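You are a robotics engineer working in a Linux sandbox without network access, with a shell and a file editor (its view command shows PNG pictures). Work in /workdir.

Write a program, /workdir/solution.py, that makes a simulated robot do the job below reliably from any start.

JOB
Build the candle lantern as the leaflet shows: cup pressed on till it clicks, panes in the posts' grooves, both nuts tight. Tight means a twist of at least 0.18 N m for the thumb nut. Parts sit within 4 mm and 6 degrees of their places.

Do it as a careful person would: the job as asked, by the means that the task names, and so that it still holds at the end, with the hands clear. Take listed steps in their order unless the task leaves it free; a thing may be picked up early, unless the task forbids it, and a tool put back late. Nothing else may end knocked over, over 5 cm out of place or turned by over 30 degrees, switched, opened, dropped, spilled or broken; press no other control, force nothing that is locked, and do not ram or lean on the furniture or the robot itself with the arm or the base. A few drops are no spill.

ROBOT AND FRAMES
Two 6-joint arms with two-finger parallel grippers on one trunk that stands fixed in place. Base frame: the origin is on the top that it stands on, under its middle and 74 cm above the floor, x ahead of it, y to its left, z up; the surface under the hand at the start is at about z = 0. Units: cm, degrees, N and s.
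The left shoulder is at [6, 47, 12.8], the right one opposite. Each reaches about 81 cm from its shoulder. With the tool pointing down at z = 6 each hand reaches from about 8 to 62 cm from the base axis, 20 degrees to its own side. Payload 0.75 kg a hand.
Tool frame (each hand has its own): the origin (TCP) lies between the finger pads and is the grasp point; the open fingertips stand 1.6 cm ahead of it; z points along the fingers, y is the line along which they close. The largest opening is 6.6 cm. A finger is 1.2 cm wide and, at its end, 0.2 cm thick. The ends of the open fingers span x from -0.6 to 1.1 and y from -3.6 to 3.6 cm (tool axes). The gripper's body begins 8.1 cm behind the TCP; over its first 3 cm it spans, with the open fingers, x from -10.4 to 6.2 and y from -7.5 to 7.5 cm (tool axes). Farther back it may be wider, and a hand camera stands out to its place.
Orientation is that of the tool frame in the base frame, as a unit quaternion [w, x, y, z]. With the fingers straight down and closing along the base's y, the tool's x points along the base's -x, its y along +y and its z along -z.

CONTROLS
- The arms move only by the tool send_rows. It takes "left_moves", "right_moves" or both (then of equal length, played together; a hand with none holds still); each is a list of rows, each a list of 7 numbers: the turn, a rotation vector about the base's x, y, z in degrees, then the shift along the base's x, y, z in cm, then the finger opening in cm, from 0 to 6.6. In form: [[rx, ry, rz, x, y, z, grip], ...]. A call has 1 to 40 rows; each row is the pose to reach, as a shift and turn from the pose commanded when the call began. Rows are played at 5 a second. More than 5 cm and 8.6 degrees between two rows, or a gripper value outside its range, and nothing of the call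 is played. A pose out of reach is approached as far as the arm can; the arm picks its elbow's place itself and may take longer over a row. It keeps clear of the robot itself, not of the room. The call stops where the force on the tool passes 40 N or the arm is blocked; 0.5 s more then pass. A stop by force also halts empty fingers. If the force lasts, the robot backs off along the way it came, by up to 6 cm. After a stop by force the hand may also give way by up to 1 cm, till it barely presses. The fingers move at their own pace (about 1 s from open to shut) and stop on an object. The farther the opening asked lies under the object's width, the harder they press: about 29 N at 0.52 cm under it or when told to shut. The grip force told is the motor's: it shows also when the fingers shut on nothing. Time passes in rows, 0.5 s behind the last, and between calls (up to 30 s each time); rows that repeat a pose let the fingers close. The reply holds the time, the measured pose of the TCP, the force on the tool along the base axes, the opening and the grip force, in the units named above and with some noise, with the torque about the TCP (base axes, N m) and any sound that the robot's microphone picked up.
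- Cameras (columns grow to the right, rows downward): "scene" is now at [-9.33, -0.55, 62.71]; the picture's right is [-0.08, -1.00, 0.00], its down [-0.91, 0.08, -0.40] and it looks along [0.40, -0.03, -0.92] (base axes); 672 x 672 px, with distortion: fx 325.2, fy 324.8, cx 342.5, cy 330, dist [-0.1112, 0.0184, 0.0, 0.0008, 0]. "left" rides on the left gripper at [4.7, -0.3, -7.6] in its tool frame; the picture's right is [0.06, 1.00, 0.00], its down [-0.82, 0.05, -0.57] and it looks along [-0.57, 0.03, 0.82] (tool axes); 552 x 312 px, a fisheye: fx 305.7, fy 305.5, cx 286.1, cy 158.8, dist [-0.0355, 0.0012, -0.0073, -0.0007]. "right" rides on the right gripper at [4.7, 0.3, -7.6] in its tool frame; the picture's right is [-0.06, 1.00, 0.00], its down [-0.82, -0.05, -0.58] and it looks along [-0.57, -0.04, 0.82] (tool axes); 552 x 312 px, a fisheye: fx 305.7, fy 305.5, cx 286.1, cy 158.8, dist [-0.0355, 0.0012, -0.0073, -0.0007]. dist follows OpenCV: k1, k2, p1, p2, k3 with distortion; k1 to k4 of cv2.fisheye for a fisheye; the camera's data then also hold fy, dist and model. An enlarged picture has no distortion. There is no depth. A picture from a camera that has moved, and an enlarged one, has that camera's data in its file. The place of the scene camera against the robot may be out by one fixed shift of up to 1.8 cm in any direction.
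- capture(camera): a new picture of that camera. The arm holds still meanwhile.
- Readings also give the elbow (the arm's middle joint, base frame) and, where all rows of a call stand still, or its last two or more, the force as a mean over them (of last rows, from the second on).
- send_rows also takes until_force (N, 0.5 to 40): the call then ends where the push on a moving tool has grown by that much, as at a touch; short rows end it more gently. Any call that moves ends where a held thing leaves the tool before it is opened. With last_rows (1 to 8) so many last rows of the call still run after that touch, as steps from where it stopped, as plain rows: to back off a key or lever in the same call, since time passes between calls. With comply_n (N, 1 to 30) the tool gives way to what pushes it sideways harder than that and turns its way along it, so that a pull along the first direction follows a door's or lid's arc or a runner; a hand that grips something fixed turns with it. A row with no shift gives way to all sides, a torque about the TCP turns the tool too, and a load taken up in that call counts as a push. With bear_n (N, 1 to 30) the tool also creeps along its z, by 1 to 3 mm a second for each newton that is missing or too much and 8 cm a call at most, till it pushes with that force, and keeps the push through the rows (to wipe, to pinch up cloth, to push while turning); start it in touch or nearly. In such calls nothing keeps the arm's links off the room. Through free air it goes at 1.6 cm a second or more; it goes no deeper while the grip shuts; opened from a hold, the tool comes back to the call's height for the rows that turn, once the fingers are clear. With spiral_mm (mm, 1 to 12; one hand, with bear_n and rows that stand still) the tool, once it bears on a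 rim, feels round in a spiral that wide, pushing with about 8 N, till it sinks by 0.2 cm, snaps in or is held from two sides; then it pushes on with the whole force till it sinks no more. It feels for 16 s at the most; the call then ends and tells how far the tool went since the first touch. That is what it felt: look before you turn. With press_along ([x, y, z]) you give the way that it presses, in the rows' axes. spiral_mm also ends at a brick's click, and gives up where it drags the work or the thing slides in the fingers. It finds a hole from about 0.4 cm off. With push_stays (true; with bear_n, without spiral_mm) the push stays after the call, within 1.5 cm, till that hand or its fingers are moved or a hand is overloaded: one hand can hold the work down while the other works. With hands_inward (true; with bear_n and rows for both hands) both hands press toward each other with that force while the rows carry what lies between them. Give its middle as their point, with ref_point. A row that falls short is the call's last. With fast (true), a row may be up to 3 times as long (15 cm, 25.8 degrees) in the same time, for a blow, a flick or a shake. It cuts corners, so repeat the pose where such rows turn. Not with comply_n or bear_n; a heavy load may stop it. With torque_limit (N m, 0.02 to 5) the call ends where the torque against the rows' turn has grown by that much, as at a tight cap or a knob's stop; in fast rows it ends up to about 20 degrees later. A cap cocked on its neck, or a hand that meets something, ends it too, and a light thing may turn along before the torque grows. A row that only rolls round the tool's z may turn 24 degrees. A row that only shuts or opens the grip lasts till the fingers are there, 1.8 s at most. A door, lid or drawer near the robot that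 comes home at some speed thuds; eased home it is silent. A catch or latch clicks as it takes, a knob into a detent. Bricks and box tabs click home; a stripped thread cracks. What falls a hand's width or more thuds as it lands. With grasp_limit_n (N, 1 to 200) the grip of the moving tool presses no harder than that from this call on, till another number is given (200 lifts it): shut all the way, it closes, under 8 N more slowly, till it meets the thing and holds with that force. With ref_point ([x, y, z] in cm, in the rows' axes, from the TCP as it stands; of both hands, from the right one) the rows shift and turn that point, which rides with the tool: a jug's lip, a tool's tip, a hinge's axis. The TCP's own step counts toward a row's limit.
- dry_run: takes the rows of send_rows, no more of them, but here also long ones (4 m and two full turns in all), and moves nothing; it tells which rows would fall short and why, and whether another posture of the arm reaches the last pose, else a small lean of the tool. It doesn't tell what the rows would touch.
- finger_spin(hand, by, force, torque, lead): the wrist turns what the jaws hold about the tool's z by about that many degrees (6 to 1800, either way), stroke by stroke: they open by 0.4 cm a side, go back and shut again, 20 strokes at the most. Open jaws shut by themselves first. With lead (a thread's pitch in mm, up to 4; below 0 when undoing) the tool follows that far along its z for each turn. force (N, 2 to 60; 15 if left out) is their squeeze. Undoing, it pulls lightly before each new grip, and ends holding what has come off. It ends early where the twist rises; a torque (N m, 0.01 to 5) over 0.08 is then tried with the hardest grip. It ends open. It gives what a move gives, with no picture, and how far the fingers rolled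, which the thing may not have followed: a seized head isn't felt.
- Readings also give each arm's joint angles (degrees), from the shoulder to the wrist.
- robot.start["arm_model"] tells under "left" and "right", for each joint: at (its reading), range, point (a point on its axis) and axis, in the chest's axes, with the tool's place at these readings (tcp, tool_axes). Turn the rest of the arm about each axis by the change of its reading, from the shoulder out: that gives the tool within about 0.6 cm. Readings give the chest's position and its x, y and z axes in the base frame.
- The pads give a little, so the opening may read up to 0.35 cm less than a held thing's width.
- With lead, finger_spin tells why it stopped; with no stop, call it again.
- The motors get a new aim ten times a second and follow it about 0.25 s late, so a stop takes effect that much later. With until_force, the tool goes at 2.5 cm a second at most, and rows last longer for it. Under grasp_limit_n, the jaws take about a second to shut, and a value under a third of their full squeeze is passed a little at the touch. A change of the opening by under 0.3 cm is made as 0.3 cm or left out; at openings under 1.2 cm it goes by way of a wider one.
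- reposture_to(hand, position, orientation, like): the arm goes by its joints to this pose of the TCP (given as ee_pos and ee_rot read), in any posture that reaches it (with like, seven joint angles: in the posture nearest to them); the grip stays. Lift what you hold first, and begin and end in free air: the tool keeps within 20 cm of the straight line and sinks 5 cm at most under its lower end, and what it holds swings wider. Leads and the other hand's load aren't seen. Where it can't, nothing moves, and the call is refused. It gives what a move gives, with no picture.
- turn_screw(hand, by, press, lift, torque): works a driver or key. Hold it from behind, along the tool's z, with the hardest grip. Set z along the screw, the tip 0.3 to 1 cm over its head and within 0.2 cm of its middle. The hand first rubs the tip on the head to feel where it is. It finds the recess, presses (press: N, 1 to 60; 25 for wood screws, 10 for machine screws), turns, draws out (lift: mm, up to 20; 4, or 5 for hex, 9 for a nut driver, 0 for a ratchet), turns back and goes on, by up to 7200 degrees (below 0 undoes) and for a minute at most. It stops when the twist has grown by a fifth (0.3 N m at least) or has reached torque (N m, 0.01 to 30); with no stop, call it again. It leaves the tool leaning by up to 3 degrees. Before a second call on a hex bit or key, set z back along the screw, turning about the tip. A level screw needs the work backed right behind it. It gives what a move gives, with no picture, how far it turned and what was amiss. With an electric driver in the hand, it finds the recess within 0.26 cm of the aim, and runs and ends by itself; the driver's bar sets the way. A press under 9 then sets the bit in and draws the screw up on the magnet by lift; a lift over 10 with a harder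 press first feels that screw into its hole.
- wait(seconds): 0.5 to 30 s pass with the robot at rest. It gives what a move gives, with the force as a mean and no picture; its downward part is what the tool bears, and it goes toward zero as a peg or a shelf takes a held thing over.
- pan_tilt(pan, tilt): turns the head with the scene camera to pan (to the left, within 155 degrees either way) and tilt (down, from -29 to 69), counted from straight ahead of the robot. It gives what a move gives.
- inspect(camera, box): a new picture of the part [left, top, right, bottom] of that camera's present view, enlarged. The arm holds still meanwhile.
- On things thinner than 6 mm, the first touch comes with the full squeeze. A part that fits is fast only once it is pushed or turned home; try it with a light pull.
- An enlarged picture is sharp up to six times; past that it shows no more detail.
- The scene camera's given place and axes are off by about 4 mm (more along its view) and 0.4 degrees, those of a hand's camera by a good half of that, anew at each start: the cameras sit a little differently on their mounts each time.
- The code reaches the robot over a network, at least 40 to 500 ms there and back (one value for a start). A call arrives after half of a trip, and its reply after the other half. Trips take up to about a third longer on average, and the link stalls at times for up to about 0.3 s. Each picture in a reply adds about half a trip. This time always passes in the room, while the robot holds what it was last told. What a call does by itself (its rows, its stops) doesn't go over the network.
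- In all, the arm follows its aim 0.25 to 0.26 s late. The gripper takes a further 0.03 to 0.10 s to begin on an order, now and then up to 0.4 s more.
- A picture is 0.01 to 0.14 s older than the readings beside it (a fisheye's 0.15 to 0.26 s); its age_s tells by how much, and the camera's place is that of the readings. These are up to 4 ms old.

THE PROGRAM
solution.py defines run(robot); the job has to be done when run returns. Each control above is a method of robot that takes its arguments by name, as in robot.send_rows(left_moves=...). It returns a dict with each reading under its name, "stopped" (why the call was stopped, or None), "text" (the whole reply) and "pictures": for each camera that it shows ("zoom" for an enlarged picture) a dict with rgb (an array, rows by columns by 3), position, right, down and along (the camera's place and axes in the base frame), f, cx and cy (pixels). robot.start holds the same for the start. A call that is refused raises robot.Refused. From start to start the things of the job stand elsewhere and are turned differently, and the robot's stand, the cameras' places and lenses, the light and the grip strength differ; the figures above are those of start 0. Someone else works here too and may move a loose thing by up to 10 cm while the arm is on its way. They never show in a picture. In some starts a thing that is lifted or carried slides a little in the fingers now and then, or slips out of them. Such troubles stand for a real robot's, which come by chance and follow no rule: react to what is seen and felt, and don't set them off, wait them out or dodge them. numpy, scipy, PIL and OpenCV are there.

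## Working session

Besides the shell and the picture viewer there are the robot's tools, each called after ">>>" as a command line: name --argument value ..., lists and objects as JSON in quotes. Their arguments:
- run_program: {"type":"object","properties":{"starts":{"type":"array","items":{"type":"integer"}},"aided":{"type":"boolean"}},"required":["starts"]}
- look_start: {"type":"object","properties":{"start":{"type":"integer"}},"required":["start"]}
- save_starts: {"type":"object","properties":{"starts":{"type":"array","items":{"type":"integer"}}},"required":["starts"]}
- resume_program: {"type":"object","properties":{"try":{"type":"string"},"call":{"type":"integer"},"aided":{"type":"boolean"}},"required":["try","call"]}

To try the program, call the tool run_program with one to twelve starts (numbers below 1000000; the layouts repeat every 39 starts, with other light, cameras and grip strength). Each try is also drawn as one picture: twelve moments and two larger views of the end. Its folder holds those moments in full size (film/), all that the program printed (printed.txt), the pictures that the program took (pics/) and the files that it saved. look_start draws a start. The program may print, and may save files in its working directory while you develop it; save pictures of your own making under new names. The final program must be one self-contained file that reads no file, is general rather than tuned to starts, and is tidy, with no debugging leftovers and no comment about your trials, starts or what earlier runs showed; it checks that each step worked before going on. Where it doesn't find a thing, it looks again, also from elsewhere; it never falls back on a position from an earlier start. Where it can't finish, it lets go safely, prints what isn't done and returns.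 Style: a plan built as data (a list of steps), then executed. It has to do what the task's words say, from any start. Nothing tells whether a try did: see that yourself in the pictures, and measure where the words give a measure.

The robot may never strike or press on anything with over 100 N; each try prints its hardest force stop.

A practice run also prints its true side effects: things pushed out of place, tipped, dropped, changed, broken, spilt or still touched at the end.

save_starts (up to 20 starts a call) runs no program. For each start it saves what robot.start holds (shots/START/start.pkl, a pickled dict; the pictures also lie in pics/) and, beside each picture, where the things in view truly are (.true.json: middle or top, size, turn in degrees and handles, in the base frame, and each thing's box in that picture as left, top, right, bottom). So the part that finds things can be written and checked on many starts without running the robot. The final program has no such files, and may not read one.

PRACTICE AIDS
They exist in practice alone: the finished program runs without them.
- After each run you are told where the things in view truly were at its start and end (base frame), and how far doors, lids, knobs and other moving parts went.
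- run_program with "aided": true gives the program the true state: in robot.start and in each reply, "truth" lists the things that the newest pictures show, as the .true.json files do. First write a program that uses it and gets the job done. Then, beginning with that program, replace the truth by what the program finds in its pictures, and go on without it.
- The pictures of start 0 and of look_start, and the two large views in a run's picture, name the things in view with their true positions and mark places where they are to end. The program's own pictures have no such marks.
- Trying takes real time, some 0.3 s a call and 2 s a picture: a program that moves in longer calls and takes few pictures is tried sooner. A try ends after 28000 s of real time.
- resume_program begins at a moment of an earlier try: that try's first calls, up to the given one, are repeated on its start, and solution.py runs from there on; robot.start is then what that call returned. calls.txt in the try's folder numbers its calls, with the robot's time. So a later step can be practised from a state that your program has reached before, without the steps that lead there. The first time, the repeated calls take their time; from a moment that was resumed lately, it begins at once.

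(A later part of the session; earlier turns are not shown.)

```bash
cd /workdir && cat src/h_sight.py src/j_job.py
```

```text
# ---------------------------------------------------------------- looking

def on_table(body, shift, turn):
    """A thing that stands flat may be out along the table and about the vertical only."""
    return Loose(body, (shift, shift, 0), (0, 0, 0 if body.kind.round and abs(body.pose[2, 2]) > 0.9 else turn))


def outline_points(bodies):
    return np.vstack([apply(body.pose, body.shape.cloud[::3]) for body in bodies])


class Sight:
    """Takes pictures, and corrects the poses of things, hands and cameras by them."""

    GOOD = 0.5  # the least quality of a fit that is believed

    def __init__(self, rig, things):
        self.rig, self.things = rig, things
        pictures = rig.robot.start["pictures"]
        self.lenses = {name: Lens(pictures[name]) for name in ("scene", "left", "right")}
        self.head = Body("scene camera", None, camera_pose(pictures["scene"]))
        self.table = None

    def view(self, arm=None, points=None):
        """A picture from an arm's camera, or else the scene camera; enlarged around points where they are given."""
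        name, camera = (arm.side, arm.camera) if arm else ("scene", self.head)
        if points is None:
            picture = self.rig.robot.capture(camera=name)["pictures"][name]
        else:
            lens = self.lenses[name]
            pixels = lens.project(apply(inv(camera.pose), points))
            low, high = pixels.min(0), pixels.max(0)
            side = int(np.clip((high - low).max() + 24, lens.size.max() / 6, lens.size.min()))
            corner = np.clip((low + high - side) / 2, 0, lens.size - side).astype(int)
            box = [*corner.tolist(), *(corner + side).tolist()]
            picture = self.rig.robot.inspect(camera=name, box=box)["pictures"]["zoom"]
        if arm:
            arm.stand(arm.linkage.sharpen(arm.joints, camera_pose(picture) @ inv(arm.mount)))
        return View(picture, camera, () if arm else self.rig.bodies())

    def turn_head(self, pan, tilt):
        self.rig.note(self.rig.robot.pan_tilt(pan=pan, tilt=tilt))
        self.head.pose = camera_pose(self.rig.robot.capture(camera="scene")["pictures"]["scene"])

    def screens(self):
        return [thing for thing in self.things if thing.name != "mast"]

    def measure(self, arm, views, bodies, loose, least=GOOD, rest=0.0):
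        """Fit bodies to the views, with the arm's hand loose too.

        A fit that is poorer than least for the first body, or than rest for the others, changes nothing and gives None.
        """
        if arm:
            loose = [Loose(arm.hand, doubt=arm.linkage.expect(arm.joints)), *loose]
        fit = Fit(views, bodies, loose, self.screens()).search()
        if fit.quality(bodies[0]) < least or fit.quality(*bodies[1:]) < rest:
            for item in loose:
                item.undo()
            return None
        if arm:
            root = loose[0].root
            arm.linkage.learn(arm.joints, arm.hand.pose, root @ fit.doubt[:6, :6] @ root.T)
            arm.stand(arm.joints)
        return fit

    def likeliest(self, views, part, places, loosen):
        """Of some poses that a part may have on its parent, take the one that fits best; gives its quality."""
        ranked = []
        for part.local in places:
            ranked.append((Fit(views, [part], [loosen()], self.screens()).search(600, 2).quality(), part.local))
        quality, part.local = max(ranked, key=lambda item: item[0])
        return quality

    def find_fingers(self, arm, views):
        """Correct the place of a hand's camera by where it sees the open fingers."""
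        fingers = Body("fingers", finger_outline(), parent=arm.hand)
        arm.camera.local = arm.mount
        return Fit(views, [fingers], [Loose(arm.camera, 0.2, 0.25)]).search().quality()

    def find_table(self, view):
        """Note the table's outline, and the leaflet that stands on it."""
        rims = [view.on_level(patch, 0)[:, :2] for patch in view.patches(view.tint("grey", self.things))]
        rims = [rim for rim in rims if np.all(np.abs(np.median(rim, 0) - (40, 0)) < (32, 62))]
        if not rims:
            raise Trouble("the table is not to be seen")
        self.table = ConvexHull(np.vstack(rims)).equations
        for sheet in view.patches(view.tint("white", self.things))[:1]:
            corners = sheet[np.argmax(sheet @ np.transpose(CORNERS), 0)]
            site = least_squares(lambda site: (view.project(apply(flat(*site), LEAFLET)) - corners).ravel(),
                                 (60, 10, 0), loss="soft_l1").x
            self.things.append(Body("leaflet", leaflet_shape(), flat(*site)))

    def over_table(self, places, margin=0.0):
        return np.all(places[..., :2] @ self.table[:, :2].T + self.table[:, 2] < -margin, -1)

    def guesses(self, view, kind, lean, count=14):
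        """Poses at which a kind of thing, at a lean, fills a patch of its colour that nothing known accounts for."""
        covered, tint = view.cover(self.things), view.tint(kind.tint, self.things)
        free = tint & ~covered
        fill = np.where(covered, 0.3, tint)
        period, stance = 360 if lean % 180 else kind.period, kind.resting(rot(lean * X))
        yaws = [0] if period == 15 else np.arange(-period / 2, period / 2, 15 if lean else 6)
        cloud = apply(stance, kind.shape.cloud)[:, :2]
        middle, half = (cloud.max(0) + cloud.min(0)) / 2, np.ptp(cloud, axis=0) / 2
        step = np.clip(half.max() / 6, 0.5, 2.0) * (0.5 if kind is STRAP else 1)
        places = np.mgrid[-12:72:step, -70:70:step, 0:1].reshape(3, -1).T
        places = places[view.shows(places) & self.over_table(places, 2.0)]
        rim = oblong(*half + 0.9, 0.8, *middle)
        rim = np.concatenate(np.linspace(rim, np.roll(rim, 1, 0), 6, endpoint=False))
        found = []
        for yaw in yaws:
            inner, outer = apply(flat(0, 0, yaw) @ stance, kind.shape.filling), apply(flat(0, 0, yaw), rim)
            likely = places[view.read(free, places[:, None] + inner[:6]).sum(1) > 1]
            in_front = 0.1 + ((likely - view.camera.place)[:, :2] @ outer[:, :2].T < 0)
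            scores = (view.read(fill, likely[:, None] + inner).mean(1)
                      - np.sum(view.read(free, likely[:, None] + outer) * in_front, 1) / in_front.sum(1))
            found += [(scores[k], *likely[k, :2], yaw) for k in np.argsort(-scores)[:300] if scores[k] > 0.45]
        frames, standing = [], [thing for thing in self.things if isinstance(thing, Part)]
        for score, x, y, yaw in sorted(found, reverse=True):
            frame = flat(x, y, yaw)
            if any(length((x, y) - other[:2, 3]) < 2.2 and abs(wrap(yaw - yaw_of(other), period)) < 15 + lean / 9
                   for _, other in frames):
                continue
            if (self.over_table(apply(frame, oblong(*half, 0, *middle))).all()
                    and all(gap(kind.shape, frame @ stance, thing.shape, thing.pose) > -1.0 for thing in standing)):
                frames.append((score, frame))
                if len(frames) == count:
                    break
        return [(score, frame @ stance) for score, frame in frames]

    def find(self, arm, view, bodies, leans):
        """Look in a view for a part and what rides on it; a small one is made sure of in an enlarged picture."""
        part, before, found = bodies[0], bodies[0].pose, []
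        for lean in leans:
            ranked = []
            for score, frame in self.guesses(view, part.kind, lean):
                turns = 0 if lean else round((yaw_of(before) - yaw_of(frame)) / part.kind.period)
                part.pose = frame @ flat(0, 0, turns * part.kind.period)
                quality = Fit([view], bodies, [on_table(part, 0.8, 3 + lean / 15)], self.screens()).search(800, 2).quality()
                if quality > 0.42:
                    log(part.name, lean, round(score, 2), round(quality, 2), part.place[:2], yaw_of(part.pose).round())
                    ranked.append((quality + score / 2, part.pose))
                if quality > 0.8:
                    break
            for _, part.pose in sorted(ranked, key=lambda item: -item[0])[:4 if lean % 180 else 2]:
                if part.kind in LARGE:
                    return True
                close = self.view(arm, outline_points(bodies))
                quality = Fit([close], bodies, [on_table(part, 0.4, 1.5 + lean / 15)], self.screens()).search().quality()
                log('   close', part.name, lean, round(quality, 2), part.place[:2])
                if quality > self.GOOD:
                    found.append((quality, part.pose))
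                if quality > 0.8:
                    break
        part.pose = max(found, key=lambda item: item[0], default=(0, before))[1]
        return bool(found)

    def still_there(self, view, bodies):
        """Whether a view bears out a part where it stood, or hides it."""
        loose = on_table(bodies[0], 0.3, 1.0)
        fit = Fit([view], bodies, [loose], self.screens()).search(500, 2)
        shown = np.mean(view.shows(outline_points(bodies), set(self.screens()) - set(bodies)))
        log('still', bodies[0].name, round(fit.quality(), 2), round(shown, 2), loose.strain()[:2] * 0.3)
        if shown < 0.5 or length(loose.strain()) < 1:
            loose.undo()
        return shown < 0.5 or fit.quality() > 0.45

    def find_head(self, anchors):
        """Correct the scene camera's height and lean by how the large things stand on the table."""
        views = [self.view(None, outline_points([anchor])) for anchor in anchors]
        for _ in range(3):
            loose = [Loose(self.head, (0, 0, 0.8), (0.5, 0.5, 0)), *[on_table(anchor, 1, 1) for anchor in anchors]]
            fit = Fit(views, anchors, loose, self.screens()).refine((6, 4, 3, 2, 1.5, 1))
        return fit.quality()

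    def find_grooves(self, view, post):
        """Of a post's four ways round, take the one whose grooves the picture shows; gives whether that is news."""
        first, shown = post.local, []
        for turn in range(0, 360, 90):
            post.local = first @ flat(0, 0, turn)
            fit = Fit([view], [post], [Loose(post, 0.05, 0.5)], self.screens()).refine((2, 1.5, 1))
            shown.append(fit.support[post] - 0.35 * fit.seen[post])
        post.local = first @ flat(0, 0, 90 * np.argmax(shown))
        log('grooves', np.array(shown), yaw_of(post.pose))
        return np.argmax(shown) > 0


# ---------------------------------------------------------------- knowing the table

PARKED = np.array([0.0, -20.0, 80.0, 0.0, 120.0, 0.0])


def bearing_of(arm, place):
    outward = place - arm.linkage.shoulder
    return np.degrees(np.arctan2(outward[1], outward[0]))


class Workshop:
    """The robot, and what it knows of the table."""

    def __init__(self, robot):
        self.rig = Rig(robot)
        self.left, self.right = self.arms = self.rig.arms
        self.things = [*self.rig.bodies(), *[arm.pedestal for arm in self.arms]]
        self.sight = Sight(self.rig, self.things)
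        self.things.append(Body("mast", mast_shape(self.sight.head.place)))
        self.kit = [Part(kind) for kind in LARGE + SMALL]
        self.kit += [Part(*item, rack) for rack in self.kit for item in rack.kind.stock]
        self.deck, self.base, self.post_rack, self.pane_rack = self.kit[:4]

    def parts(self, *kinds):
        """The parts whose places are known."""
        return [part for part in self.kit if part in self.things and (part.kind in kinds or not kinds)]

    def missing(self, *kinds):
        return [part for part in self.kit
                if part not in self.things and part.parent is None and (part.kind in kinds or not kinds)]

    def family(self, part):
        return [part, *[other for other in self.kit if other is not part and other.rides_on(part)]]

    def forget(self, part):
        part.lost = True
        self.things[:] = [thing for thing in self.things if not thing.rides_on(part)]

    def doubt(self, part):
        """Have a part hunted for that does not lie as it seemed to."""
        self.forget(part)
        part.attach(None)
        part.home, part.askew = None, True

    def other(self, arm):
        return self.right if arm is self.left else self.left

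    def glazier(self):
        """The arm by the pane rack, which also does most of the steps after the panes."""
        return min(self.arms, key=lambda arm: length(self.pane_rack.place - arm.linkage.shoulder))

    def space(self, arm, without=(), also=(), **options):
        return Space(arm, [thing for thing in (*self.things, *also) if thing not in without], **options)

    def go(self, arm, joints, stride=3.5):
        if joints is None:
            raise Trouble(f"the {arm.side} hand does not reach")
        self.rig.travel({arm: self.space(arm).route(joints)}, stride)

    def park(self, *arms):
        for arm in arms or self.arms:
            if np.abs(arm.joints - PARKED).max() > 4:
                self.go(arm, PARKED)

    def wake(self):
        """Take the hands up and aside, learn where their cameras sit, and turn the head to the table."""
        paths = {}
        for arm in self.arms:
            foot, outward = arm.linkage.shoulder * [1, 1, 0], (arm.hand.place - arm.linkage.shoulder) * [1, 1, 0]
            raised = arm.linkage.solve(pose(foot + outward * min(1, 41 / length(outward)) + 31 * Z, arm.hand.pose[:3, :3]))
            paths[arm] = [arm.joints if raised is None else raised, PARKED]
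        self.rig.travel(paths, 3.0)
        for arm in self.arms:
            self.sight.find_fingers(arm, [View(self.rig.robot.start["pictures"][arm.side], arm.camera),
                                          self.sight.view(arm)])
        self.sight.turn_head(0, 62)

    def survey(self):
        view = self.sight.view()
        if self.sight.table is None:
            self.sight.find_table(view)
        self.look_for(None, view, *LARGE)
        if self.sight.find_head(self.parts(*LARGE)) < self.sight.GOOD:
            raise Trouble("the large parts are not where they seemed")
        self.look_for(None, view)
        posts = self.parts(CORNER_POST)
        view = self.sight.view(None, outline_points(posts or [self.base]))
        for post in posts:
            self.sight.find_grooves(view, post)

    def look_for(self, arm, view, *kinds):
        for part in self.missing(*kinds):
            leans = part.kind.leans if part.lost else (0,)
            if not part.rack and not part.askew and self.sight.find(arm, view, self.family(part), leans):
                self.things += self.family(part)

    def look_round(self):
        """Check that the things stand where they stood, and look for those that do not."""
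        view = self.sight.view()
        for part in self.parts():
            if part.parent is None and not self.sight.still_there(view, self.family(part)):
                self.forget(part)
        self.look_for(None, view)

    def search(self, *kinds):
        """Look for missing parts: with the head, then with each hand's camera from above."""
        if self.missing(*kinds):
            self.park()
            self.look_round()
        for x, y in ((50, -20), (30, -42), (50, -42), (20, -14), (50, 28), (48, 6), (22, 22)):
            if self.missing(*kinds):
                arm = self.left if y > 0 else self.right
                self.park(self.other(arm))
                for joints in self.viewpoints(arm, np.array([x, y, 0.0]), [0], (-15, 0, 15, 30)):
                    self.go(arm, joints)
                    self.look_for(arm, self.sight.view(arm))

    def peer(self, target, roll):
        """Point the camera of the nearest arm that can at a place; gives that arm and its picture."""
        for arm in sorted(self.arms, key=lambda arm: length(target - arm.linkage.shoulder)):
            self.park(self.other(arm))
            arm.opening = WIDE
            for joints in self.viewpoints(arm, target, (roll, -roll, roll / 2), (25, 10, 40, -5, 55)):
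                self.go(arm, joints)
                view, known = self.sight.view(arm), sorted(self.parts(), key=lambda part: length(part.place - target))
                self.sight.measure(arm, [view], known[:8], [], least=0.0, rest=0.45)
                return arm, view
        raise Trouble("no hand gets a look at a fallen part")

    def hunt(self, part):
        """Look round the place where a part was lost, till two looks from different sides agree on how it lies."""
        last_place, middle = part.place * [1, 1, 0], part.shape.bounds[0]
        self.park()
        hints = [apply(frame, middle) for frame in Hunt(self.sight, [self.sight.view()], part).poses()[:2]]
        for target in (*hints, last_place):
            self.park()
            overview, sighted = self.sight.view(None, target + oblong(13, 13, 2)), []
            for roll in (0, 70, -70, 20):
                arm, view = self.peer(target, roll)
                spy(self, arm, [view, overview], part)
                if not Hunt(self.sight, [view, overview], part).find(arm, sighted):
                    break
                target, before = apply(part.pose, middle), target
                if sighted and length(target - before) < 0.8:
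                    self.things.append(part)
                    part.askew = True
                    return
                sighted = [part.pose]
        part.pose, part.askew = pose(last_place), False

    def viewpoints(self, arm, target, rolls, tilts=(10, 25, 40, 55)):
        """Postures from which the arm's camera looks at a point, one for each roll of the tool."""
        space, bearing = self.space(arm), bearing_of(arm, target)
        for roll in rolls:
            for tilt, distance in product(tilts, (32, 36, 40)):
                axes = hand_down(bearing, tilt) @ rot(roll * Z)
                place = target - axes @ (distance * np.array([-0.45, 0, 0.89]) + arm.mount[:3, 3])
                joints = arm.linkage.solve(pose(place, axes))
                if place[2] > 16 and space.clearance(joints) >= FAR - 0.5:
                    yield joints
                    break

    def calibrate(self):
        """Learn the errors of both arms by looking, from several sides, at large things whose poses are known."""
        for arm in self.arms:
            self.park(self.other(arm))
            anchors = sorted(self.parts(BASE, TOP_FRAME, PANE_RACK), key=lambda part: (
                part is not self.base, length(part.place - arm.linkage.shoulder)))
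            looks = 0
            for anchor, rolls in zip(anchors, ((0, -80, 80, 160), (0, 90))):
                for joints in self.viewpoints(arm, anchor.place + 3 * Z, rolls):
                    self.go(arm, joints)
                    looks += bool(self.sight.measure(arm, [self.sight.view(arm)], [anchor], [on_table(anchor, 0.05, 0.1)]))
            if looks < 4:
                raise Trouble(f"the {arm.side} camera does not see the parts where the head saw them")
        shift = np.mean([arm.linkage.errors[10:13] for arm in self.arms], 0) * [1, 1, 0]
        for body in (self.sight.head, *[thing for thing in self.things if thing.name == "leaflet"], *self.kit):
            if body.parent is None:
                body.pose = shifted(body.pose, -shift)
        for arm in self.arms:
            arm.linkage.errors[10:13] -= shift
            arm.stand(arm.joints)
```

```bash
cd /workdir && cat src/c_parts.py && cat harness.py
```

```text
# ---------------------------------------------------------------- the kit's parts (origin: middle of the foot)

BOARD = 2.2       # thickness of the base
SOCKET = 4.8      # the posts' sockets, from the base's middle
ROD = 8.5         # the rods, from the base's middle
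ROD_TOP = 19.0
POST = 13.0       # a post between its shoulders
TENON = 1.5
PANE = 12.9
FRAME = 1.6
FOOT = 0.28       # thickness of the strap's feet
BAND = 0.23       # and of its arch
PITCH = 0.1       # of the rods' thread
CORNERS = ((1, 1), (-1, 1), (-1, -1), (1, -1))
LEAFLET = np.array([(0, -21.3, 0), (0, 21.3, 0), (14.3, 21.3, 26), (14.3, -21.3, 26)])  # the corners of its face


def base_shape():
    shape = Shape().box(10, 6.8, 0, BOARD, weights=(0.3, 0.5, 1))
    for a, b in CORNERS:
        shape.loop(oblong(0.54, 0.54, BOARD, a * SOCKET, b * SOCKET), weight=1.5)
    for x in (-ROD, ROD):
        shape.round(0.29, BOARD + 0.3, ROD_TOP - 0.05, x, sides=12, weights=(0, 0.6, 1))
        shape.round(0.59, BOARD, BOARD + 0.3, x, sides=6, weights=(0.3, 0, 1))
    return shape.round(0.38, BOARD, BOARD + 0.7, sides=12)


def frame_shape():
    shape = Shape().box(10, 6.8, 0, FRAME, weights=(0.3, 0.5, 1), solid=False)
    for side in (-1, 1):
        shape.box(3.5, 6.8, 0, FRAME, x=6.5 * side, weights=(0, 0, 0))
        shape.box(3.2, 1.9, 0, FRAME, y=4.9 * side, weights=(0, 0, 0))
        shape.loop(ring(0.4, FRAME, side * ROD, sides=12), weight=1.5)
    for a, b in CORNERS:
        shape.loop(oblong(0.59, 0.59, FRAME, a * SOCKET, b * SOCKET), weight=1.5)
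    return shape.loop(oblong(3.0, 3.0, FRAME))


def post_shape(grooves=True):
    """A post; its grooves are in the faces that look along +x and +y."""
    shape = Shape().box(1.09, 1.09, 0, POST)
    for shoulder, way in ((POST, 1), (0, -1)):
        neck = shoulder + way * (TENON - 0.15)
        shape.box(0.5, 0.5, shoulder, neck, weights=(0.5, 1, 1))
        shape.block(oblong(0.5, 0.5, neck), oblong(0.35, 0.35, shoulder + way * TENON), weights=(0, 0, 0.7))
    if grooves:
        for out, across in ((X, Y), (Y, X)):
            for side in (-0.25, 0.25):
                lip = 1.09 * out + side * across
                shape.line(lip, lip + POST * Z, out, weight=0.7)
                shape.line(lip + POST * Z, 0.5 * out + side * across + POST * Z, Z)
    return shape


def pane_shape():
    shape = Shape().box(4.15, 0.16, 0, PANE)
    shape.clear = True
    return shape


def cup_shape():
    shape = Shape().round(2.8, 0, 0.25, sides=32, weights=(0.4, 0, 1))
    shape.round(0.9, 0.25, 1.25, weights=(0, 0.5, 0)).round(1.41, 1.25, 3.4, weights=(0.4, 1, 1))
    return shape.loop(ring(1.13, 3.4))


def candle_shape():
    shape = Shape().round(1.05, 0.2, 6.7).round(0.08, 7.0, 7.77, sides=10, weights=(0, 0.3, 1))
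    return shape.block(ring(1.05, 6.7), ring(0.75, 7.0), weights=(0, 0, 0.3))


def hood_shape():
    shape = Shape().box(2.85, 2.85, 0, 0.8, weights=(0, 0, 0)).box(3.9, 3.9, 0.8, 1.1, weights=(0.5, 0, 1))
    shape.block(oblong(3.9, 3.9, 1.1), oblong(1.4, 1.4, 3.22), weights=(0, 1, 1))
    shape.round(1.29, 3.22, 5.0, weights=(0.3, 0.7, 0))
    return shape.block(ring(1.62, 5.0), ring(0.1, 5.6), weights=(1, 0, 0))


def strap_shape():
    shape = Shape()
    for side in (-1, 1):
        shape.box(2.27, 1.1, 0, FOOT, side * 7.43, weights=(0.5, 0, 1))
        shape.loop(ring(0.41, FOOT, side * ROD, sides=12))
    half = np.array([(5.31, 0.25), (5.13, 4.5), (3.96, 6.5), (1.81, 7.48)])
    arch = np.r_[half, half[::-1] * [-1, 1]]
    for start, end in zip(arch, arch[1:]):
        out = unit(end - start)[::-1] * [BAND / 2, -BAND / 2]
        side = np.array([start - out, start + out, end + out, end - out])
        shape.block(np.insert(side, 1, -0.9, 1), np.insert(side, 1, 0.9, 1), weights=(0.7, 0, 0.7))
    return shape


def nut_shape():
    shape = Shape().round(0.75, 0, 0.5, sides=12, weights=(0.4, 0.2, 0)).round(1.28, 0.5, 1.6, weights=(0.7, 1, 1))
    return shape.loop(ring(0.34, 1.6, sides=12), weight=2)


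def rack_shape(half_x, half_y, height):
    return Shape().box(half_x, half_y, 0, height, weights=(0.3, 0.5, 1))


def lantern_shape():
    """The room that the finished lantern takes."""
    return Shape().box(10, 6.8, 0, ROD_TOP, weights=(0, 0, 0)).box(5.4, 3.9, ROD_TOP, 24.5, weights=(0, 0, 0))


def leaflet_shape():
    return Shape().block(oblong(0.6, 21.3, 0, 0.4), oblong(0.6, 21.3, 26, 14.9), weights=(0, 0, 0))


def finger_outline():
    """The edges of the open fingers that their own camera sees."""
    shape = Shape()
    for side in (-1, 1):
        near, far = np.array([0.86, 3.3 * side, 1.58]), np.array([-0.15, 3.3 * side, 1.58])
        shape.line(near, far, -Z, weight=2).line(far, far + [-0.67, 0, -4], -Z)
        shape.line(near + 0.05 * side * Y, near + [0.425, 1.45 * side, -2.5], -Z)
    return shape


@cache
def hand_shape(opening):
    """The gripper's solids in its tool frame."""
    shape, none = Shape(), (0, 0, 0)
    for side in (-1, 1):
        inner = side * opening / 2
        shape.block(oblong(0.58, 0.13, 1.62, 0.35, inner + side * 0.1),
                    oblong(1.9, 1.2, -4.6, 0.55, inner + side * 1.17), weights=none)
        shape.box(2.2, 1.0, -8.1, -4.6, 0.3, inner + side * 1.45, weights=none)
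    shape.box(2.6, 7.5, -10.8, -8.1, weights=none).box(3.0, 2.6, -21, -10.8, weights=none)
    return shape.box(3.9, 2.4, -13.5, -8.1, -6.5, weights=none).box(1.5, 1.3, -10.6, -8.1, 4.7, weights=none)


def limb_shape(half, span):
    return Shape().box(half, half, -half, span + half, weights=(0, 0, 0))


def pedestal_shape():
    shape = Shape().round(11.0, 0, 1.2, sides=8, weights=(0, 0, 0)).round(7.5, 0, 14, sides=8, weights=(0, 0, 0))
    return shape.box(7, 6, 0, 7, x=-13, weights=(0, 0, 0))


def mast_shape(head):
    shape = Shape().round(5.7, 0, 2.5, sides=12, weights=(0, 0, 0))
    return shape.block(oblong(3, 3, 0), oblong(3, 3, head[2] - 8, head[0] - 3, head[1]), weights=(0, 0, 0))


WIDE = 6.6  # the hand's largest opening
PAD = 0.25  # the middle of the finger pads, along the tool's x


class Kind:
    """A kind of part: its shape, the turn that leaves it looking the same, and how it is gripped."""

    def __init__(self, name, shape, period, width=0.0, points=(), every=15, depth=0.0, tint="warm",
                 falls=(), low_holds=(), end_over=None, stock=()):
        self.name, self.shape, self.period, self.width, self.depth = name, shape, period, width, depth
        self.tint, self.stock = tint, stock  # of a rack: the kind and the pose of each part in it
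        self.leans = (0, *falls)             # of its axis as it stands, and as it may lie after a fall
        self.points = np.array(points, float)
        self.holds = list(product(self.points, range(0, 360, every)))
        self.low_holds = list(low_holds)     # further points and headings, for when it lies
        self.flips = [np.eye(4)]             # turns end over end that leave it the same
        if end_over is not None:
            self.flips.append(pose(2 * shape.bounds[0], rot(180 * unit(end_over))))
        self.round = period == 15
        self.opening = min(width + (2.0 if width > 1 else 0.95), WIDE)
        self.height = shape.cloud[:, 2].max()
        self.point = np.array([PAD, 0, depth])  # where the hand holds it, in the tool's frame
        self.overlap = self.height - points[0][2] - depth + 1.6 if points else 0.0  # of the fingers and the part

    def grips(self, tilt, lying=False):
        """Poses of the tool in the part's frame."""
        return [pose(point, hand_down(heading, tilt)) @ pose(-self.point)
                for point, heading in self.holds + self.low_holds * lying]

    def width_in(self, grip):
        return BAND if self is STRAP and abs(grip[0, 1]) > 0.5 else self.width

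    def resting(self, axes):
        """Its pose at the origin when it rests on the table, turned that way."""
        return pose(-(self.shape.cloud @ axes[2]).min() * Z, axes)

    def clear_of(self, tool, spare=0.8):
        """The tool drawn back from a grip until the fingertips are off the part."""
        return tool @ pose(-(self.overlap + spare) * Z)


BASE = Kind("base", base_shape(), 180)
CUP = Kind("cup", cup_shape(), 15, 2.82, [(0, 0, 2.4)], depth=0.5, falls=(114, 180))
CANDLE = Kind("candle", candle_shape(), 15, 2.1, [(0, 0, 5.6)], depth=0.3, falls=(90,))
CORNER_POST = Kind("post", post_shape(), 360, 2.18, [(0, 0, 11.3)], 90, falls=(90,),
                   low_holds=product([(0, 0, 8.5)], range(0, 360, 90)), end_over=X + Y)
GLASS = Kind("pane", pane_shape(), 180, 0.3, [(0, 0, 10.0)], 180, tint="green", end_over=X)
TOP_FRAME = Kind("frame", frame_shape(), 180, 3.8, [(0, 4.9, 0.9), (0, -4.9, 0.9)], 180, 0.95)
HOOD = Kind("hood", hood_shape(), 90, 3.24, [(0, 0, 4.6)], depth=0.4, falls=(120,))
STRAP = Kind("strap", strap_shape(), 180, 1.8, [(0, 0, 7.5)], 180, 0.3, "black", falls=(91.5,),
             low_holds=product([(5.2, 0, 3), (-5.2, 0, 3)], (90, 270)))
NUT = Kind("nut", nut_shape(), 15, 2.54, [(0, 0, 1.1)], depth=0.95, falls=(41, 90, 180))
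POST_RACK = Kind("post rack", rack_shape(2.17, 11.0, 2.0), 180,
                 stock=[(CORNER_POST, flat(0, 5.6 * k - 8.4, z=2.0)) for k in range(4)])
PANE_RACK = Kind("pane rack", rack_shape(5.2, 10.0, 2.73), 180, tint="glassy",
                 stock=[(GLASS, flat(0, 5.0 * k - 7.5, z=0.5)) for k in range(4)])
LARGE = (TOP_FRAME, BASE, POST_RACK, PANE_RACK)
SMALL = (HOOD, STRAP, CUP, CANDLE, NUT, NUT)


class Part(Body):
    def __init__(self, kind, frame=np.eye(4), rack=None):
        super().__init__(kind.name, kind.shape, frame, rack)
        self.kind, self.rack = kind, rack
        self.grip, self.home = None, None     # how it was last taken, and from where (parent and pose on it)
        self.lost, self.askew = False, False  # whether it has ever gone missing; whether it may lie on other things

    def fallen(self):
        return lean_of(self.pose) > 30 or bool(self.rack and not self.parent)
"""dev only: logging, checkpoints, truth"""
from dev import *
import dev,os,traceback
LOG=open('log.txt','w') if not os.getcwd().rstrip('/').endswith('workdir') else sys.stdout
class Counted:
    def __init__(s,robot,n=0): s.__dict__.update(r=robot,n=n,truth=None,last=None,t=0,pic=None)
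    def __getattr__(s,k):
        a=getattr(s.r,k)
        if k in('start','Refused'): return a
        def f(**kw):
            s.__dict__['n']+=1; r=a(**kw); s.__dict__['last']=r
            if r.get('truth'):
                s.__dict__['truth']=r['truth']
                if k in('capture','inspect'): print(json.dumps([s.n,[(t['name'],t['centre'],t['yaw'],t['tilt'],t['foot_top_z']) for t in r['truth']]]),file=open('truth.txt','a'))
            if 't' in r: s.__dict__['t']=r['t']
            if 'left_grip_width' in r: print(s.n,r['t'],k,len(kw.get('left_moves') or kw.get('right_moves') or []),*[x for a in('left','right') if a+'_moves' in kw for x in(a[0],r[a+'_ee_pos'],r[a+'_grip_width'],r[a+'_grip_force'],r[a+'_ft_force'],r[a+'_moment'],kw[a+'_moves'][-1][-1])],int(time.time()),file=open('raw.txt','a'))
            if r.get('stopped'): log('STOPPED',r['stopped'])
            extra=[l for l in r['text'].split('\n') if not l.startswith(('stops so far','t:','left_','right_','chest','head pan','left joints allow','right joints allow','taken','truth'))] if k not in('capture','inspect') else []
            if extra: log('EXTRA',extra,[k for k in r if not k.startswith(('left_','right_','chest','head')) and k not in('t','text','pictures','stopped','truth')])
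            return r
        return f
R=[None]; LAST={}
def log(*a):
    print('[%d %.0fs]'%((R[0].n,R[0].t) if R[0] else (0,0)),*a,file=LOG,flush=True)
dev.log=log
def fmt(T): return '(%.2f %.2f %.2f y%.1f l%.1f)'%(*T[:3,3],yaw_of(T),lean_of(T))
_measure=Sight.measure
def measure(self,arm,views,bodies,loose,*a,**k):
    t=time.process_time(); h0=arm.hand.pose if arm else None; fits=[]
    _undo=Loose.undo; shots=[]
    def draw():
        if not shots: shots.append([overlay(v,bodies,self.screens()) for v in views])
    def undo(s): draw(); _undo(s)
    _q=Fit.quality
    def q(s,*b): fits[:]=[s]; return _q(s,*b)
    Loose.undo=undo; Fit.quality=q
    try: f=_measure(self,arm,views,bodies,loose,*a,**k)
    finally: Loose.undo=_undo; Fit.quality=_q
    draw(); os.makedirs('ov',exist_ok=True); mont(shots[0],len(views),'ov/%04d.jpg'%R[0].n)
    log('look',arm.side[0] if arm else '-','OK' if f else 'FAIL',' '.join('%s %.2f/%d'%(b.name[:6],fits[0].quality(b),fits[0].seen[b]) for b in bodies[:4]),'| hand',offset(arm.hand.pose,h0) if arm else '',
        *['| %s %s'%(l.body.name,offset(l.frame(),(l.first if l.body.parent is None else l.body.parent.pose@l.first)@l.pivot)) for l in loose[:2]],'%.1fs'%(time.process_time()-t))
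    return f
Sight.measure=measure
def wrap_robot(robot,n=0): R[0]=Counted(robot,n); return R[0]
KINDS={k.name:k for k in list(globals().values()) if isinstance(k,Kind)}
class Pk(pickle.Pickler):
    def persistent_id(s,o):
        if isinstance(o,Kind): return ('kind',o.name)
        if isinstance(o,Counted): return ('robot','')
        if isinstance(o,Shape):
            for k in KINDS.values():
                if k.shape is o: return ('shape',k.name)
        if isinstance(o,Seat): return ('seat',o.name)
def seats_of(plan):
    out={}
    for step in plan:
        for a in step[2:]:
            for s in a if isinstance(a,list) else [a]:
                if isinstance(s,Seat): out[s.name]=s
    return out
def save(b,plan,number,tag=''):
    with open('state_%d.pkl'%R[0].n,'wb') as f: Pk(f).dump((b,{n:(s.part,s.turn) for n,s in seats_of(plan).items()},plan[number][0],R[0].n))
    log('=====',plan[number][0],tag,'cpu %.0f'%time.process_time(),'rss',__import__('resource').getrusage(0).ru_maxrss//1024,time.strftime('%H:%M'))
def load(robot,path):
    plan=make_plan(); seats=seats_of(plan); c=wrap_robot(robot) if robot else None
    class Up(pickle.Unpickler):
        def persistent_load(s,p): return {'kind':lambda:KINDS[p[1]],'shape':lambda:KINDS[p[1]].shape,'robot':lambda:c,'seat':lambda:seats[p[1]]}[p[0]]()
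    b,st,name,n=Up(open('/workdir/runs/'+path,'rb')).load()
    for k,(part,turn) in st.items(): seats[k].part,seats[k].turn=part,turn
    if robot:
        c.__dict__['n']=n
        for a in b.arms:
            if a.side+'_ee_pos' in robot.start: assert np.abs(a.linkage.read(robot.start,a.side)-a.joints).max()<1,'wrong call'
    if os.path.exists('/workdir/upgrade.py'): exec(open('/workdir/upgrade.py').read(),{**globals(),'b':b,'plan':plan})
    return b,plan,[s[0] for s in plan].index(name)
def show_truth(*names):
    for t in R[0].truth or []:
        if any(n in t['name'] for n in names): log('   truth',t['name'],t['centre'],t['yaw'],t['tilt'],t['foot_top_z'])
_nudge=Rig.nudge
VERBOSE=[0]
def nudge(self,arm,goal,point,shift):
    b=apply(arm.hand.pose,point); _nudge(self,arm,goal,point,shift); a=apply(arm.hand.pose,point)
    if VERBOSE[0]: log('   nudge',shift,'gone',a-b,'miss',apply(goal,point)-a,offset(goal,arm.hand.pose)[3:],'F',arm.force)
Rig.nudge=nudge
def _print(*a): log('PRINT',*a); print(*a)
dev.print=_print
def main(robot,path=None,until=None,strict=False):
    if path: b,plan,first=load(robot,path)
    else: b,plan,first=Builder(wrap_robot(robot)),make_plan(),0
    for number,step in list(enumerate(plan))[first:]:
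        save(b,plan,number)
        LAST.update(seats=seats_of(plan),plan=plan)
        if until and step[0].startswith(until): LAST['until']=1; return b
        if step[0]=='press the cup on':
            for p in b.parts(): log('   map',p.name,fmt(p.pose))
        try: ok=carry_out(b,step,*([1] if strict else []))
        except Exception: log(traceback.format_exc()); raise
        if not ok:
            if not strict: carry_out(b,("let go",Builder.give_up),2)
            print('not done:',step[0]); return b
    log('BUILT'); print('built in %.0f s'%R[0].t); return b
NAMES={'lantern base':BASE,'beeswax candle':CANDLE,'corner post':CORNER_POST,'glass pane':GLASS,'top frame':TOP_FRAME,'copper hood':HOOD,'strap handle':STRAP,'candle cup':CUP,'thumb nut':NUT}
```

```bash
cd /workdir && cat src/k_move.py
```

```text
# ---------------------------------------------------------------- moving parts about

TILTS = (0, 15, -15, 30, -30, 42)
LEANS = (0, 6, -6, 12, -12)
LANTERN = lantern_shape()


class Way:
    """How a part gets somewhere: by which arm, with which pose of the tool on it, and to which pose."""

    def __init__(self, cost, part, arm, grip, goal):
        self.cost, self.part, self.arm, self.grip, self.goal = cost, part, arm, grip, goal


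def cheapest(ways):
    return min((way for way in ways if way and way.cost < np.inf), key=lambda way: way.cost, default=None)


class Mover(Workshop):

    def grip_cost(self, space, kind, tool, rise):
        """How awkward it is to have the tool at a part, and to come and go there; infinite where it cannot be."""
        postures = []
        if apply(tool, space.hand.cloud)[:, 2].min() < 0.1:
            return np.inf
        for frame in (tool, kind.clear_of(tool), shifted(tool, rise * Z)):
            postures.append(space.linkage.solve(frame))
            if postures[-1] is None or abs(postures[-1][5] - postures[0][5]) > 45:
                return np.inf
        clearance = min(space.clearance(joints, table=False) for joints in postures)
        if clearance < 0.2:
            return np.inf
        cramped = max(0, 12.5 - length((apply(tool, space.hand.cloud) - space.linkage.shoulder)[:, :2]).min())
        failures = sum(length(offset(tool, other) * [1, 1, 1, 0.1, 0.1, 0.1]) < 2 for other in space.arm.failed)
        return 1 / clearance + (postures[0][5] / 180)**2 + (postures[0][3] / 45)**2 + cramped / 2 + failures

    def way(self, part, goal, rise=2.5, tilts=LEANS):
        """The best way to take a part from where it stands to goal, turned any way that looks the same."""
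        kind, ways = part.kind, []
        for arm in self.arms:
            space, costs = self.space(arm, [part, *self.rig.bodies()], opening=kind.opening), {}

            def cost(tool, height):
                key = (np.round(tool, 2) + 0.0).tobytes()
                if key not in costs:
                    costs[key] = self.grip_cost(space, kind, tool, height)
                return costs[key]

            for tilt in tilts:
                for grip in kind.grips(tilt):
                    taking = cost(part.pose @ grip, self.lift_for(part)) + (tilt / 20)**2
                    for turn in np.arange(0, 360, kind.period) if taking < np.inf else ():
                        turned = goal @ flat(0, 0, turn)
                        ways.append(Way(taking + cost(turned @ grip, rise), part, arm, grip, turned))
                if cheapest(way for way in ways if way.arm is arm):
                    break
        return cheapest(ways)

    def takes(self, arm, part, frame, site):
        """Whether an arm could take a part at this pose from straight above, with the lantern built at a site."""
        space = self.space(arm, [part, *self.rig.bodies(), *self.family(self.base)],
                           [Body("lantern", LANTERN, site)], opening=part.kind.opening)
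        return any(self.grip_cost(space, part.kind, frame @ grip, 2.5) < 1.5 for grip in part.kind.grips(0))

    def gets_at(self, part, also=()):
        """Whether some hand can take a part where it stands, also among further things."""
        spaces = [self.space(arm, [part, *self.rig.bodies()], also, opening=part.kind.opening) for arm in self.arms]
        return any(self.grip_cost(space, part.kind, part.pose @ grip, 2.5) < np.inf
                   for tilt in TILTS for space in spaces for grip in part.kind.grips(tilt))

    def lift_for(self, part):
        return 3.5 if part.rack or part.parent else 2.5

    # ------------------------------------------------------------ taking and letting go

    def spot(self, arm, part, shift):
        """Look with an arm's camera at a part that stands in a rack or on the table, or lies askew."""
        views, bodies, loose = [self.sight.view(arm)], [part], [on_table(part, shift, 4 * shift)]
        if part.parent:
            bodies, loose = [part, part.parent], [Loose(part, 0.05, 1.0), on_table(part.parent, shift / 2, shift)]
        elif part.askew:
            views, loose = [*views, self.sight.view(None, outline_points([part]))], [anyhow(part, shift, 4 * shift)]
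        if not self.sight.measure(arm, views, bodies, loose):
            if part.lost and (part.rack or part.fallen()):
                self.doubt(part)
            raise Trouble(f"the {part.name} is not where it was")
        if part.kind is CORNER_POST and part.parent and self.sight.find_grooves(views[0], part):
            raise Trouble("the post's grooves face another way")

    def hover(self, arm, tools):
        """Go to the first of these poses that is in reach and clear of things."""
        self.park(self.other(arm))
        space = self.space(arm)
        postures = [arm.linkage.solve(tool, Linkage.STRETCH + 0.4) for tool in tools]
        self.go(arm, next((joints for joints in postures if space.clearance(joints) > 0.5), postures[-1]))

    def pick(self, way):
        part, arm, grip = way.part, way.arm, way.grip
        kind, rig = part.kind, self.rig
        arm.opening = kind.opening
        self.hover(arm, [kind.clear_of(part.pose @ grip, spare) for spare in (4.5, 3.0, 1.8, 0.8)])
        self.spot(arm, part, 0.6)
        arm.failed.append(part.pose @ grip)
        rig.slide(arm, kind.clear_of(part.pose @ grip, 0.5))
        rig.settle(arm, kind.clear_of(part.pose @ grip, 0.5), within=0.15)
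        self.spot(arm, part, 0.15)
        tool = part.pose @ grip
        rig.slide(arm, tool @ pose(-0.8 * Z), 1.0)
        if rig.creep(arm, tool, step=0.4, way=tool[:3, 2]) > 0.4:
            raise Trouble(f"the fingers do not get round the {part.name}")
        rig.settle(arm, tool, within=0.1)
        self.close_on(arm, part, grip)

    def close_on(self, arm, part, grip):
        """Shut the fingers on a part, and lift it."""
        kind, rig = part.kind, self.rig
        rig.grip([arm], 0.0)
        if not kind.width_in(grip) * 0.7 - 0.12 < arm.width < kind.width_in(grip) + 0.3:
            raise Trouble(f"the fingers missed the {part.name}")
        del arm.failed[-1:]
        lift, held_at = self.lift_for(part), pose(kind.point)
        slack = offset(inv(arm.hand.pose) @ part.pose @ grip @ held_at, held_at) * [1, 0, 1, 0, 1, 0]
        part.grip, part.home, part.askew = grip, (part.parent, part.local), False
        part.parent, arm.held = arm.hand, part
        part.local = moved(held_at, slack) @ inv(held_at) @ inv(grip)
        rig.slide(arm, shifted(arm.hand.pose, lift * Z), 0.8)

    def in_hand(self, arm, slack=1.0):
        """The held part, as loose as the fingers leave it."""
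        part = arm.held
        pivot = apply(inv(part.local), part.kind.point)
        return Loose(part, np.array([0.15, 0.04, 0.15]) * slack, np.array([0.4, 1.5, 0.4]) * slack, pivot,
                     arm.hand.pose[:3, :3])

    def sunk(self, part):
        """How far a held part has slid down from where it was gripped."""
        return (apply(inv(part.local), part.kind.point) - apply(part.grip, part.kind.point))[2]

    def look_in_hand(self, arm):
        """Find how the held part lies in the fingers, where it may have slid down, swung or sagged."""
        part, pivot = arm.held, pose(arm.held.kind.point)
        points, first, down = outline_points([part]), part.local, -part.pose[2, :3]
        views = [self.sight.view(arm), self.sight.view(None, np.r_[points, points - part.kind.overlap * Z])]
        places = [first @ pose(drop * down) for drop in np.arange(0, part.kind.overlap, 0.9) - self.sunk(part)]
        quality = self.sight.likeliest(views, part, places, lambda: self.in_hand(arm, 2.5))
        best = part.local
        for swing in [angle * side * axis for angle in (9, 18) for axis in (Y, X * 0.7) for side in (1, -1)]:
            if quality > 0.66:
                break
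            places = [pivot @ pose(axes=rot(swing)) @ inv(pivot) @ best @ pose(drop * down) for drop in (0, 1.2, -1.2)]
            quality = self.sight.likeliest(views, part, [part.local, *places], lambda: self.in_hand(arm, 2.5))
        log('INHAND', part.name, 'sunk %.2f' % self.sunk(part), offset(part.local, first), round(quality, 2))
        if quality < 0.4:
            part.local = first
            raise Trouble(f"the {part.name} is not to be seen in the fingers")

    def bring(self, arm, goal):
        """Take the held part near a goal, with room under it in case it slides, and look how it lies."""
        part, sag = arm.held, arm.held.kind.overlap - self.sunk(arm.held) - 0.8
        self.park(self.other(arm))
        inward = unit((arm.linkage.shoulder - goal[:3, 3]) * [1, 1, 0])
        for room in (max(sag, 1.5), 0.0):
            space = self.space(arm, sag=room)
            postures = (arm.linkage.solve(shifted(goal, aside * inward + rise * Z) @ inv(part.local))
                        for aside in range(0, 21, 4) for rise in (room + 1.5, room + 0.5, room / 2, 0.0))
            try:
                route = space.route(next(joints for joints in postures if space.clearance(joints) > 1.2))
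            except (Trouble, StopIteration):
                continue
            self.rig.travel({arm: route}, 3.5)
            break
        self.look_in_hand(arm)

    def lower(self, arm, goal):
        """Bring the held part down at goal till it rests there."""
        part = arm.held

        def tool(height):
            return shifted(goal, height * Z) @ inv(part.local)

        self.bring(arm, shifted(goal, 3.5 * Z))
        self.hover(arm, [tool(3.5), tool(2.5)])
        self.rig.creep(arm, tool(0.8), part.local[:3, 3], 1.0)
        self.rig.creep(arm, tool(-1.0), part.local[:3, 3], 0.25)

    def release(self, arm, parent=None):
        part = arm.held
        part.attach(parent)
        arm.held = None
        self.rig.grip([arm], part.kind.opening)
        self.rig.slide(arm, part.kind.clear_of(arm.hand.pose), 1.0)

    def put_down(self, arm, goal):
        part = arm.held
        self.lower(arm, goal)
        self.release(arm)
        part.pose = shifted(goal, (part.place - goal[:3, 3]) * [1, 1, 0])
        self.spot(arm, part, 0.4)

    def grip_anew(self, arm):
        """Stand the held part on the table, and slide the eased fingers back to where they had gripped it."""
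        part, rig, space = arm.held, self.rig, self.space(arm, [arm.held])
        spots = (spot @ part.kind.resting(np.eye(3)) for spot in self.free_spots(part, arm))
        spot = next((spot for spot in spots if all(self.grip_cost(space, part.kind, spot @ grip, 3.5) < 3
                                                   for grip in (part.grip, inv(part.local)))), None)
        if spot is None:
            raise Trouble(f"there is no room to grip the {part.name} anew")
        self.lower(arm, spot)
        tool = part.pose @ part.grip
        rig.grip([arm], 0.0, grasp_limit_n=1.5)
        try:
            rig.creep(arm, tool, step=0.4)
        finally:
            rig.grip([arm], 0.0, grasp_limit_n=200)
        part.local = inv(part.grip)
        rig.slide(arm, shifted(arm.hand.pose, 2.5 * Z), 0.8)

    # ------------------------------------------------------------ making room

    def free_spots(self, part, arm, keep_out=()):
        """Poses on the table where a part is in nobody's way and within an arm's easy reach, nearest first."""
        middle = 0.44 * self.other(self.glazier()).pedestal.place + 0.56 * self.glazier().pedestal.place + 10 * X
        places = np.mgrid[8:52:2.0, -50:50:2.0, 0:1].reshape(3, -1).T
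        reach = arm.linkage.stretch(places + (part.kind.height + 4) * Z)
        easy = (reach < 57.5) & (length((places - arm.linkage.shoulder)[:, :2]) > 24)
        crowding = (17 + part.shape.bounds[1][0] / 1.5 - length(places - middle)).clip(0)
        costs = length(places - part.place) + 8 * crowding + 3 * (reach - 53).clip(0)
        others = [(thing.shape.block_around if isinstance(thing, Part) else thing.shape, thing.pose)
                  for thing in self.things if thing not in (part, *self.rig.bodies())]
        others += [(BASE.shape.block_around, frame) for frame in keep_out]
        for place in places[easy][np.argsort(costs[easy])]:
            for turn in [0] if part.kind.round else (0, 45, 90, 135):
                frame = flat(*place[:2], yaw_of(part.pose) + turn)
                if self.sight.over_table(place, 8) and all(gap(part.shape.block_around, frame, *other) > 2.9
                                                           for other in others):
                    yield frame

    def shift(self, part, arm, keep_out=()):
        """Move a part to a free spot at which an arm can take it; keep_out are poses that the base will pass."""
        ways, tried = [], []
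        for goal in self.free_spots(part, arm, keep_out):
            if (all(length(goal[:3, 3] - place) > 3.5 for place in tried)
                    and self.takes(arm, part, goal, keep_out[-1] if keep_out else self.base.pose)):
                tried.append(goal[:3, 3])
                ways.append(self.way(part, goal, tilts=TILTS))
                if len(tried) == 20 or (cheapest(ways) and cheapest(ways).cost < 2 + len(tried) / 3):
                    break
        way = cheapest(ways)
        if not way:
            raise Trouble(f"there is no way to move the {part.name}")
        log('SHIFT', part.name, way.arm.side, round(way.cost, 1), part.place[:2].round(), way.goal[:2, 3])
        self.pick(way)
        self.put_down(way.arm, way.goal)

    # ------------------------------------------------------------ moving the base

    def look_at_base(self, arm):
        views = [self.sight.view(None, outline_points([self.base]))] + ([self.sight.view(arm)] if arm else [])
        if not self.sight.measure(arm, views, self.family(self.base), [on_table(self.base, 0.4, 1.5)]):
            raise Trouble("the base is not where it should be")

    def carry_base(self, carry):
        rig, base = self.rig, self.base
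        for arm in self.arms:
            arm.opening = 3.0
            self.go(arm, arm.linkage.solve(carry.tool(arm, base.pose) @ pose(-5.5 * Z)))
            self.look_at_base(arm)
        for arm in self.arms:
            self.look_at_base(arm)
            rig.slide(arm, carry.tool(arm, base.pose))
            rig.settle(arm, carry.tool(arm, base.pose), within=0.1)
        rig.grip(self.arms, 0.0)
        if any(abs(arm.width - 0.5) > 0.3 for arm in self.arms):
            raise Trouble("the fingers missed a rod")
        poses, paths = carry.poses, {}
        for arm in self.arms:
            slack = inv(carry.tool(arm, poses[0])) @ arm.hand.pose
            paths[arm] = [arm.linkage.solve(carry.tool(arm, frame) @ slack, 60) for frame in poses[1:]]
            if any(joints is None for joints in paths[arm]):
                raise Trouble(f"the {arm.side} hand does not reach")
        for leg, stride, end in ((slice(1), 0.5, 1), (slice(1, -1), 1.2, -2), (slice(-1, None), 0.4, -1)):
            rig.travel({arm: path[leg] for arm, path in paths.items()}, stride)
            base.pose = poses[end]
        rig.travel({arm: path[-1:] for arm, path in paths.items()})
        rig.grip(self.arms, 3.0)
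        rig.travel({arm: [arm.linkage.solve(arm.hand.pose @ pose(-5.5 * Z))] for arm in self.arms}, 1.0)
        self.look_at_base(None)


class Carry:
    """A way for both hands to carry the base, each by the top of a rod, to another site."""

    HOLDS = sorted(product((0, -25, 25), (35, 22, 52, 68)), key=lambda hold: abs(hold[0]) / 2 + abs(hold[1] - 35))

    def __init__(self, shop, site, side, turn, lift, turning):
        self.shop, self.site, self.turn, self.lift = shop, site, turn, lift
        self.sides, self.holds = dict(zip(shop.arms, (side, -side))), {}
        start, (early, late) = shop.base.pose, turning
        shift = site[:3, 3] - start[:3, 3]
        shares = np.linspace(0, 1, int(length(shift) / 2.5 + abs(turn) / 10) + 2)
        high = [moved(start, np.r_[shift * share + lift * Z, turn * np.clip((share - early) / (late - early), 0, 1) * Z])
                for share in shares]
        self.poses = [start, *high, shifted(high[-1], -lift * Z)]

    @classmethod
    def options(cls, shop, site):
        """The left hand takes the rod that ends up on its side."""
        turns = [(side, yaw_of(site) % 180 - 90 - wrap(yaw_of(shop.base.pose) - 90 * side)) for side in (1, -1)]
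        for lift, (side, turn), turning in product((1.5, 3.5, 6.0), sorted(turns, key=lambda item: abs(item[1])),
                                                   ((0, 1), (0.5, 1), (0, 0.5))):
            if abs(turn) < 130:
                yield cls(shop, site, side, turn, lift, turning)

    def tool(self, arm, base_pose, hold=None):
        """The tool at its rod; a hold is the fingers' heading against the arm's own, and their tilt."""
        place, (heading, tilt) = apply(base_pose, (self.sides[arm] * ROD, 0, ROD_TOP - 1.5)), hold or self.holds[arm]
        return pose(place, hand_down(bearing_of(arm, place) + heading, tilt)) @ pose((-PAD, 0, -0.2))

    def in_the_way(self):
        """The things that the base would come too near."""
        shop, found = self.shop, []
        for thing in shop.things:
            if thing not in shop.rig.bodies() and not thing.rides_on(shop.base):
                gaps = [gap(BASE.shape, frame, thing.shape, thing.pose) for frame in self.poses]
                if gaps[-1] < 1.3 or min(gaps[2:-1]) < min(1.2, gaps[1] - 0.05):
                    found.append(thing)
        return found

    def tracks(self, arm, without):
        """The holds that an arm can keep all the way, each with the poses of its tool."""
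        shop, load, ends = self.shop, self.shop.family(self.shop.base), [self.poses[0], self.poses[-1]]
        space = shop.space(arm, [*load, *without, *shop.rig.bodies()], opening=3.0)
        for hold in self.HOLDS:
            tools = ([self.tool(arm, frame, hold) @ pose(-5.5 * Z) for frame in ends]
                     + [self.tool(arm, frame, hold) for frame in self.poses])
            if (all(arm.linkage.allowed(arm.linkage.joints_told(tool, 57.5), 8) for tool in tools)
                    and all(gap(space.hand, tool, part.shape, frame @ part.local) > 0.5
                            for frame, tool in zip(ends + self.poses, tools) for part in load[1:])
                    and all(space.clearance(arm.linkage.solve(tool)) > 1.0 for tool in tools)):
                yield hold, tools

    def find_holds(self, without):
        """Choose holds with which the hands keep clear of each other; gives whether there are any."""
        hand, (left, right) = hand_shape(3.0), self.shop.arms
        for (one, tools), (other, others) in product(*[islice(self.tracks(arm, without), 5) for arm in (left, right)]):
            if all(gap(hand, a, hand, b) > 1.5 for a, b in zip(tools, others)):
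                self.holds = {left: one, right: other}
                return True
        return False
```

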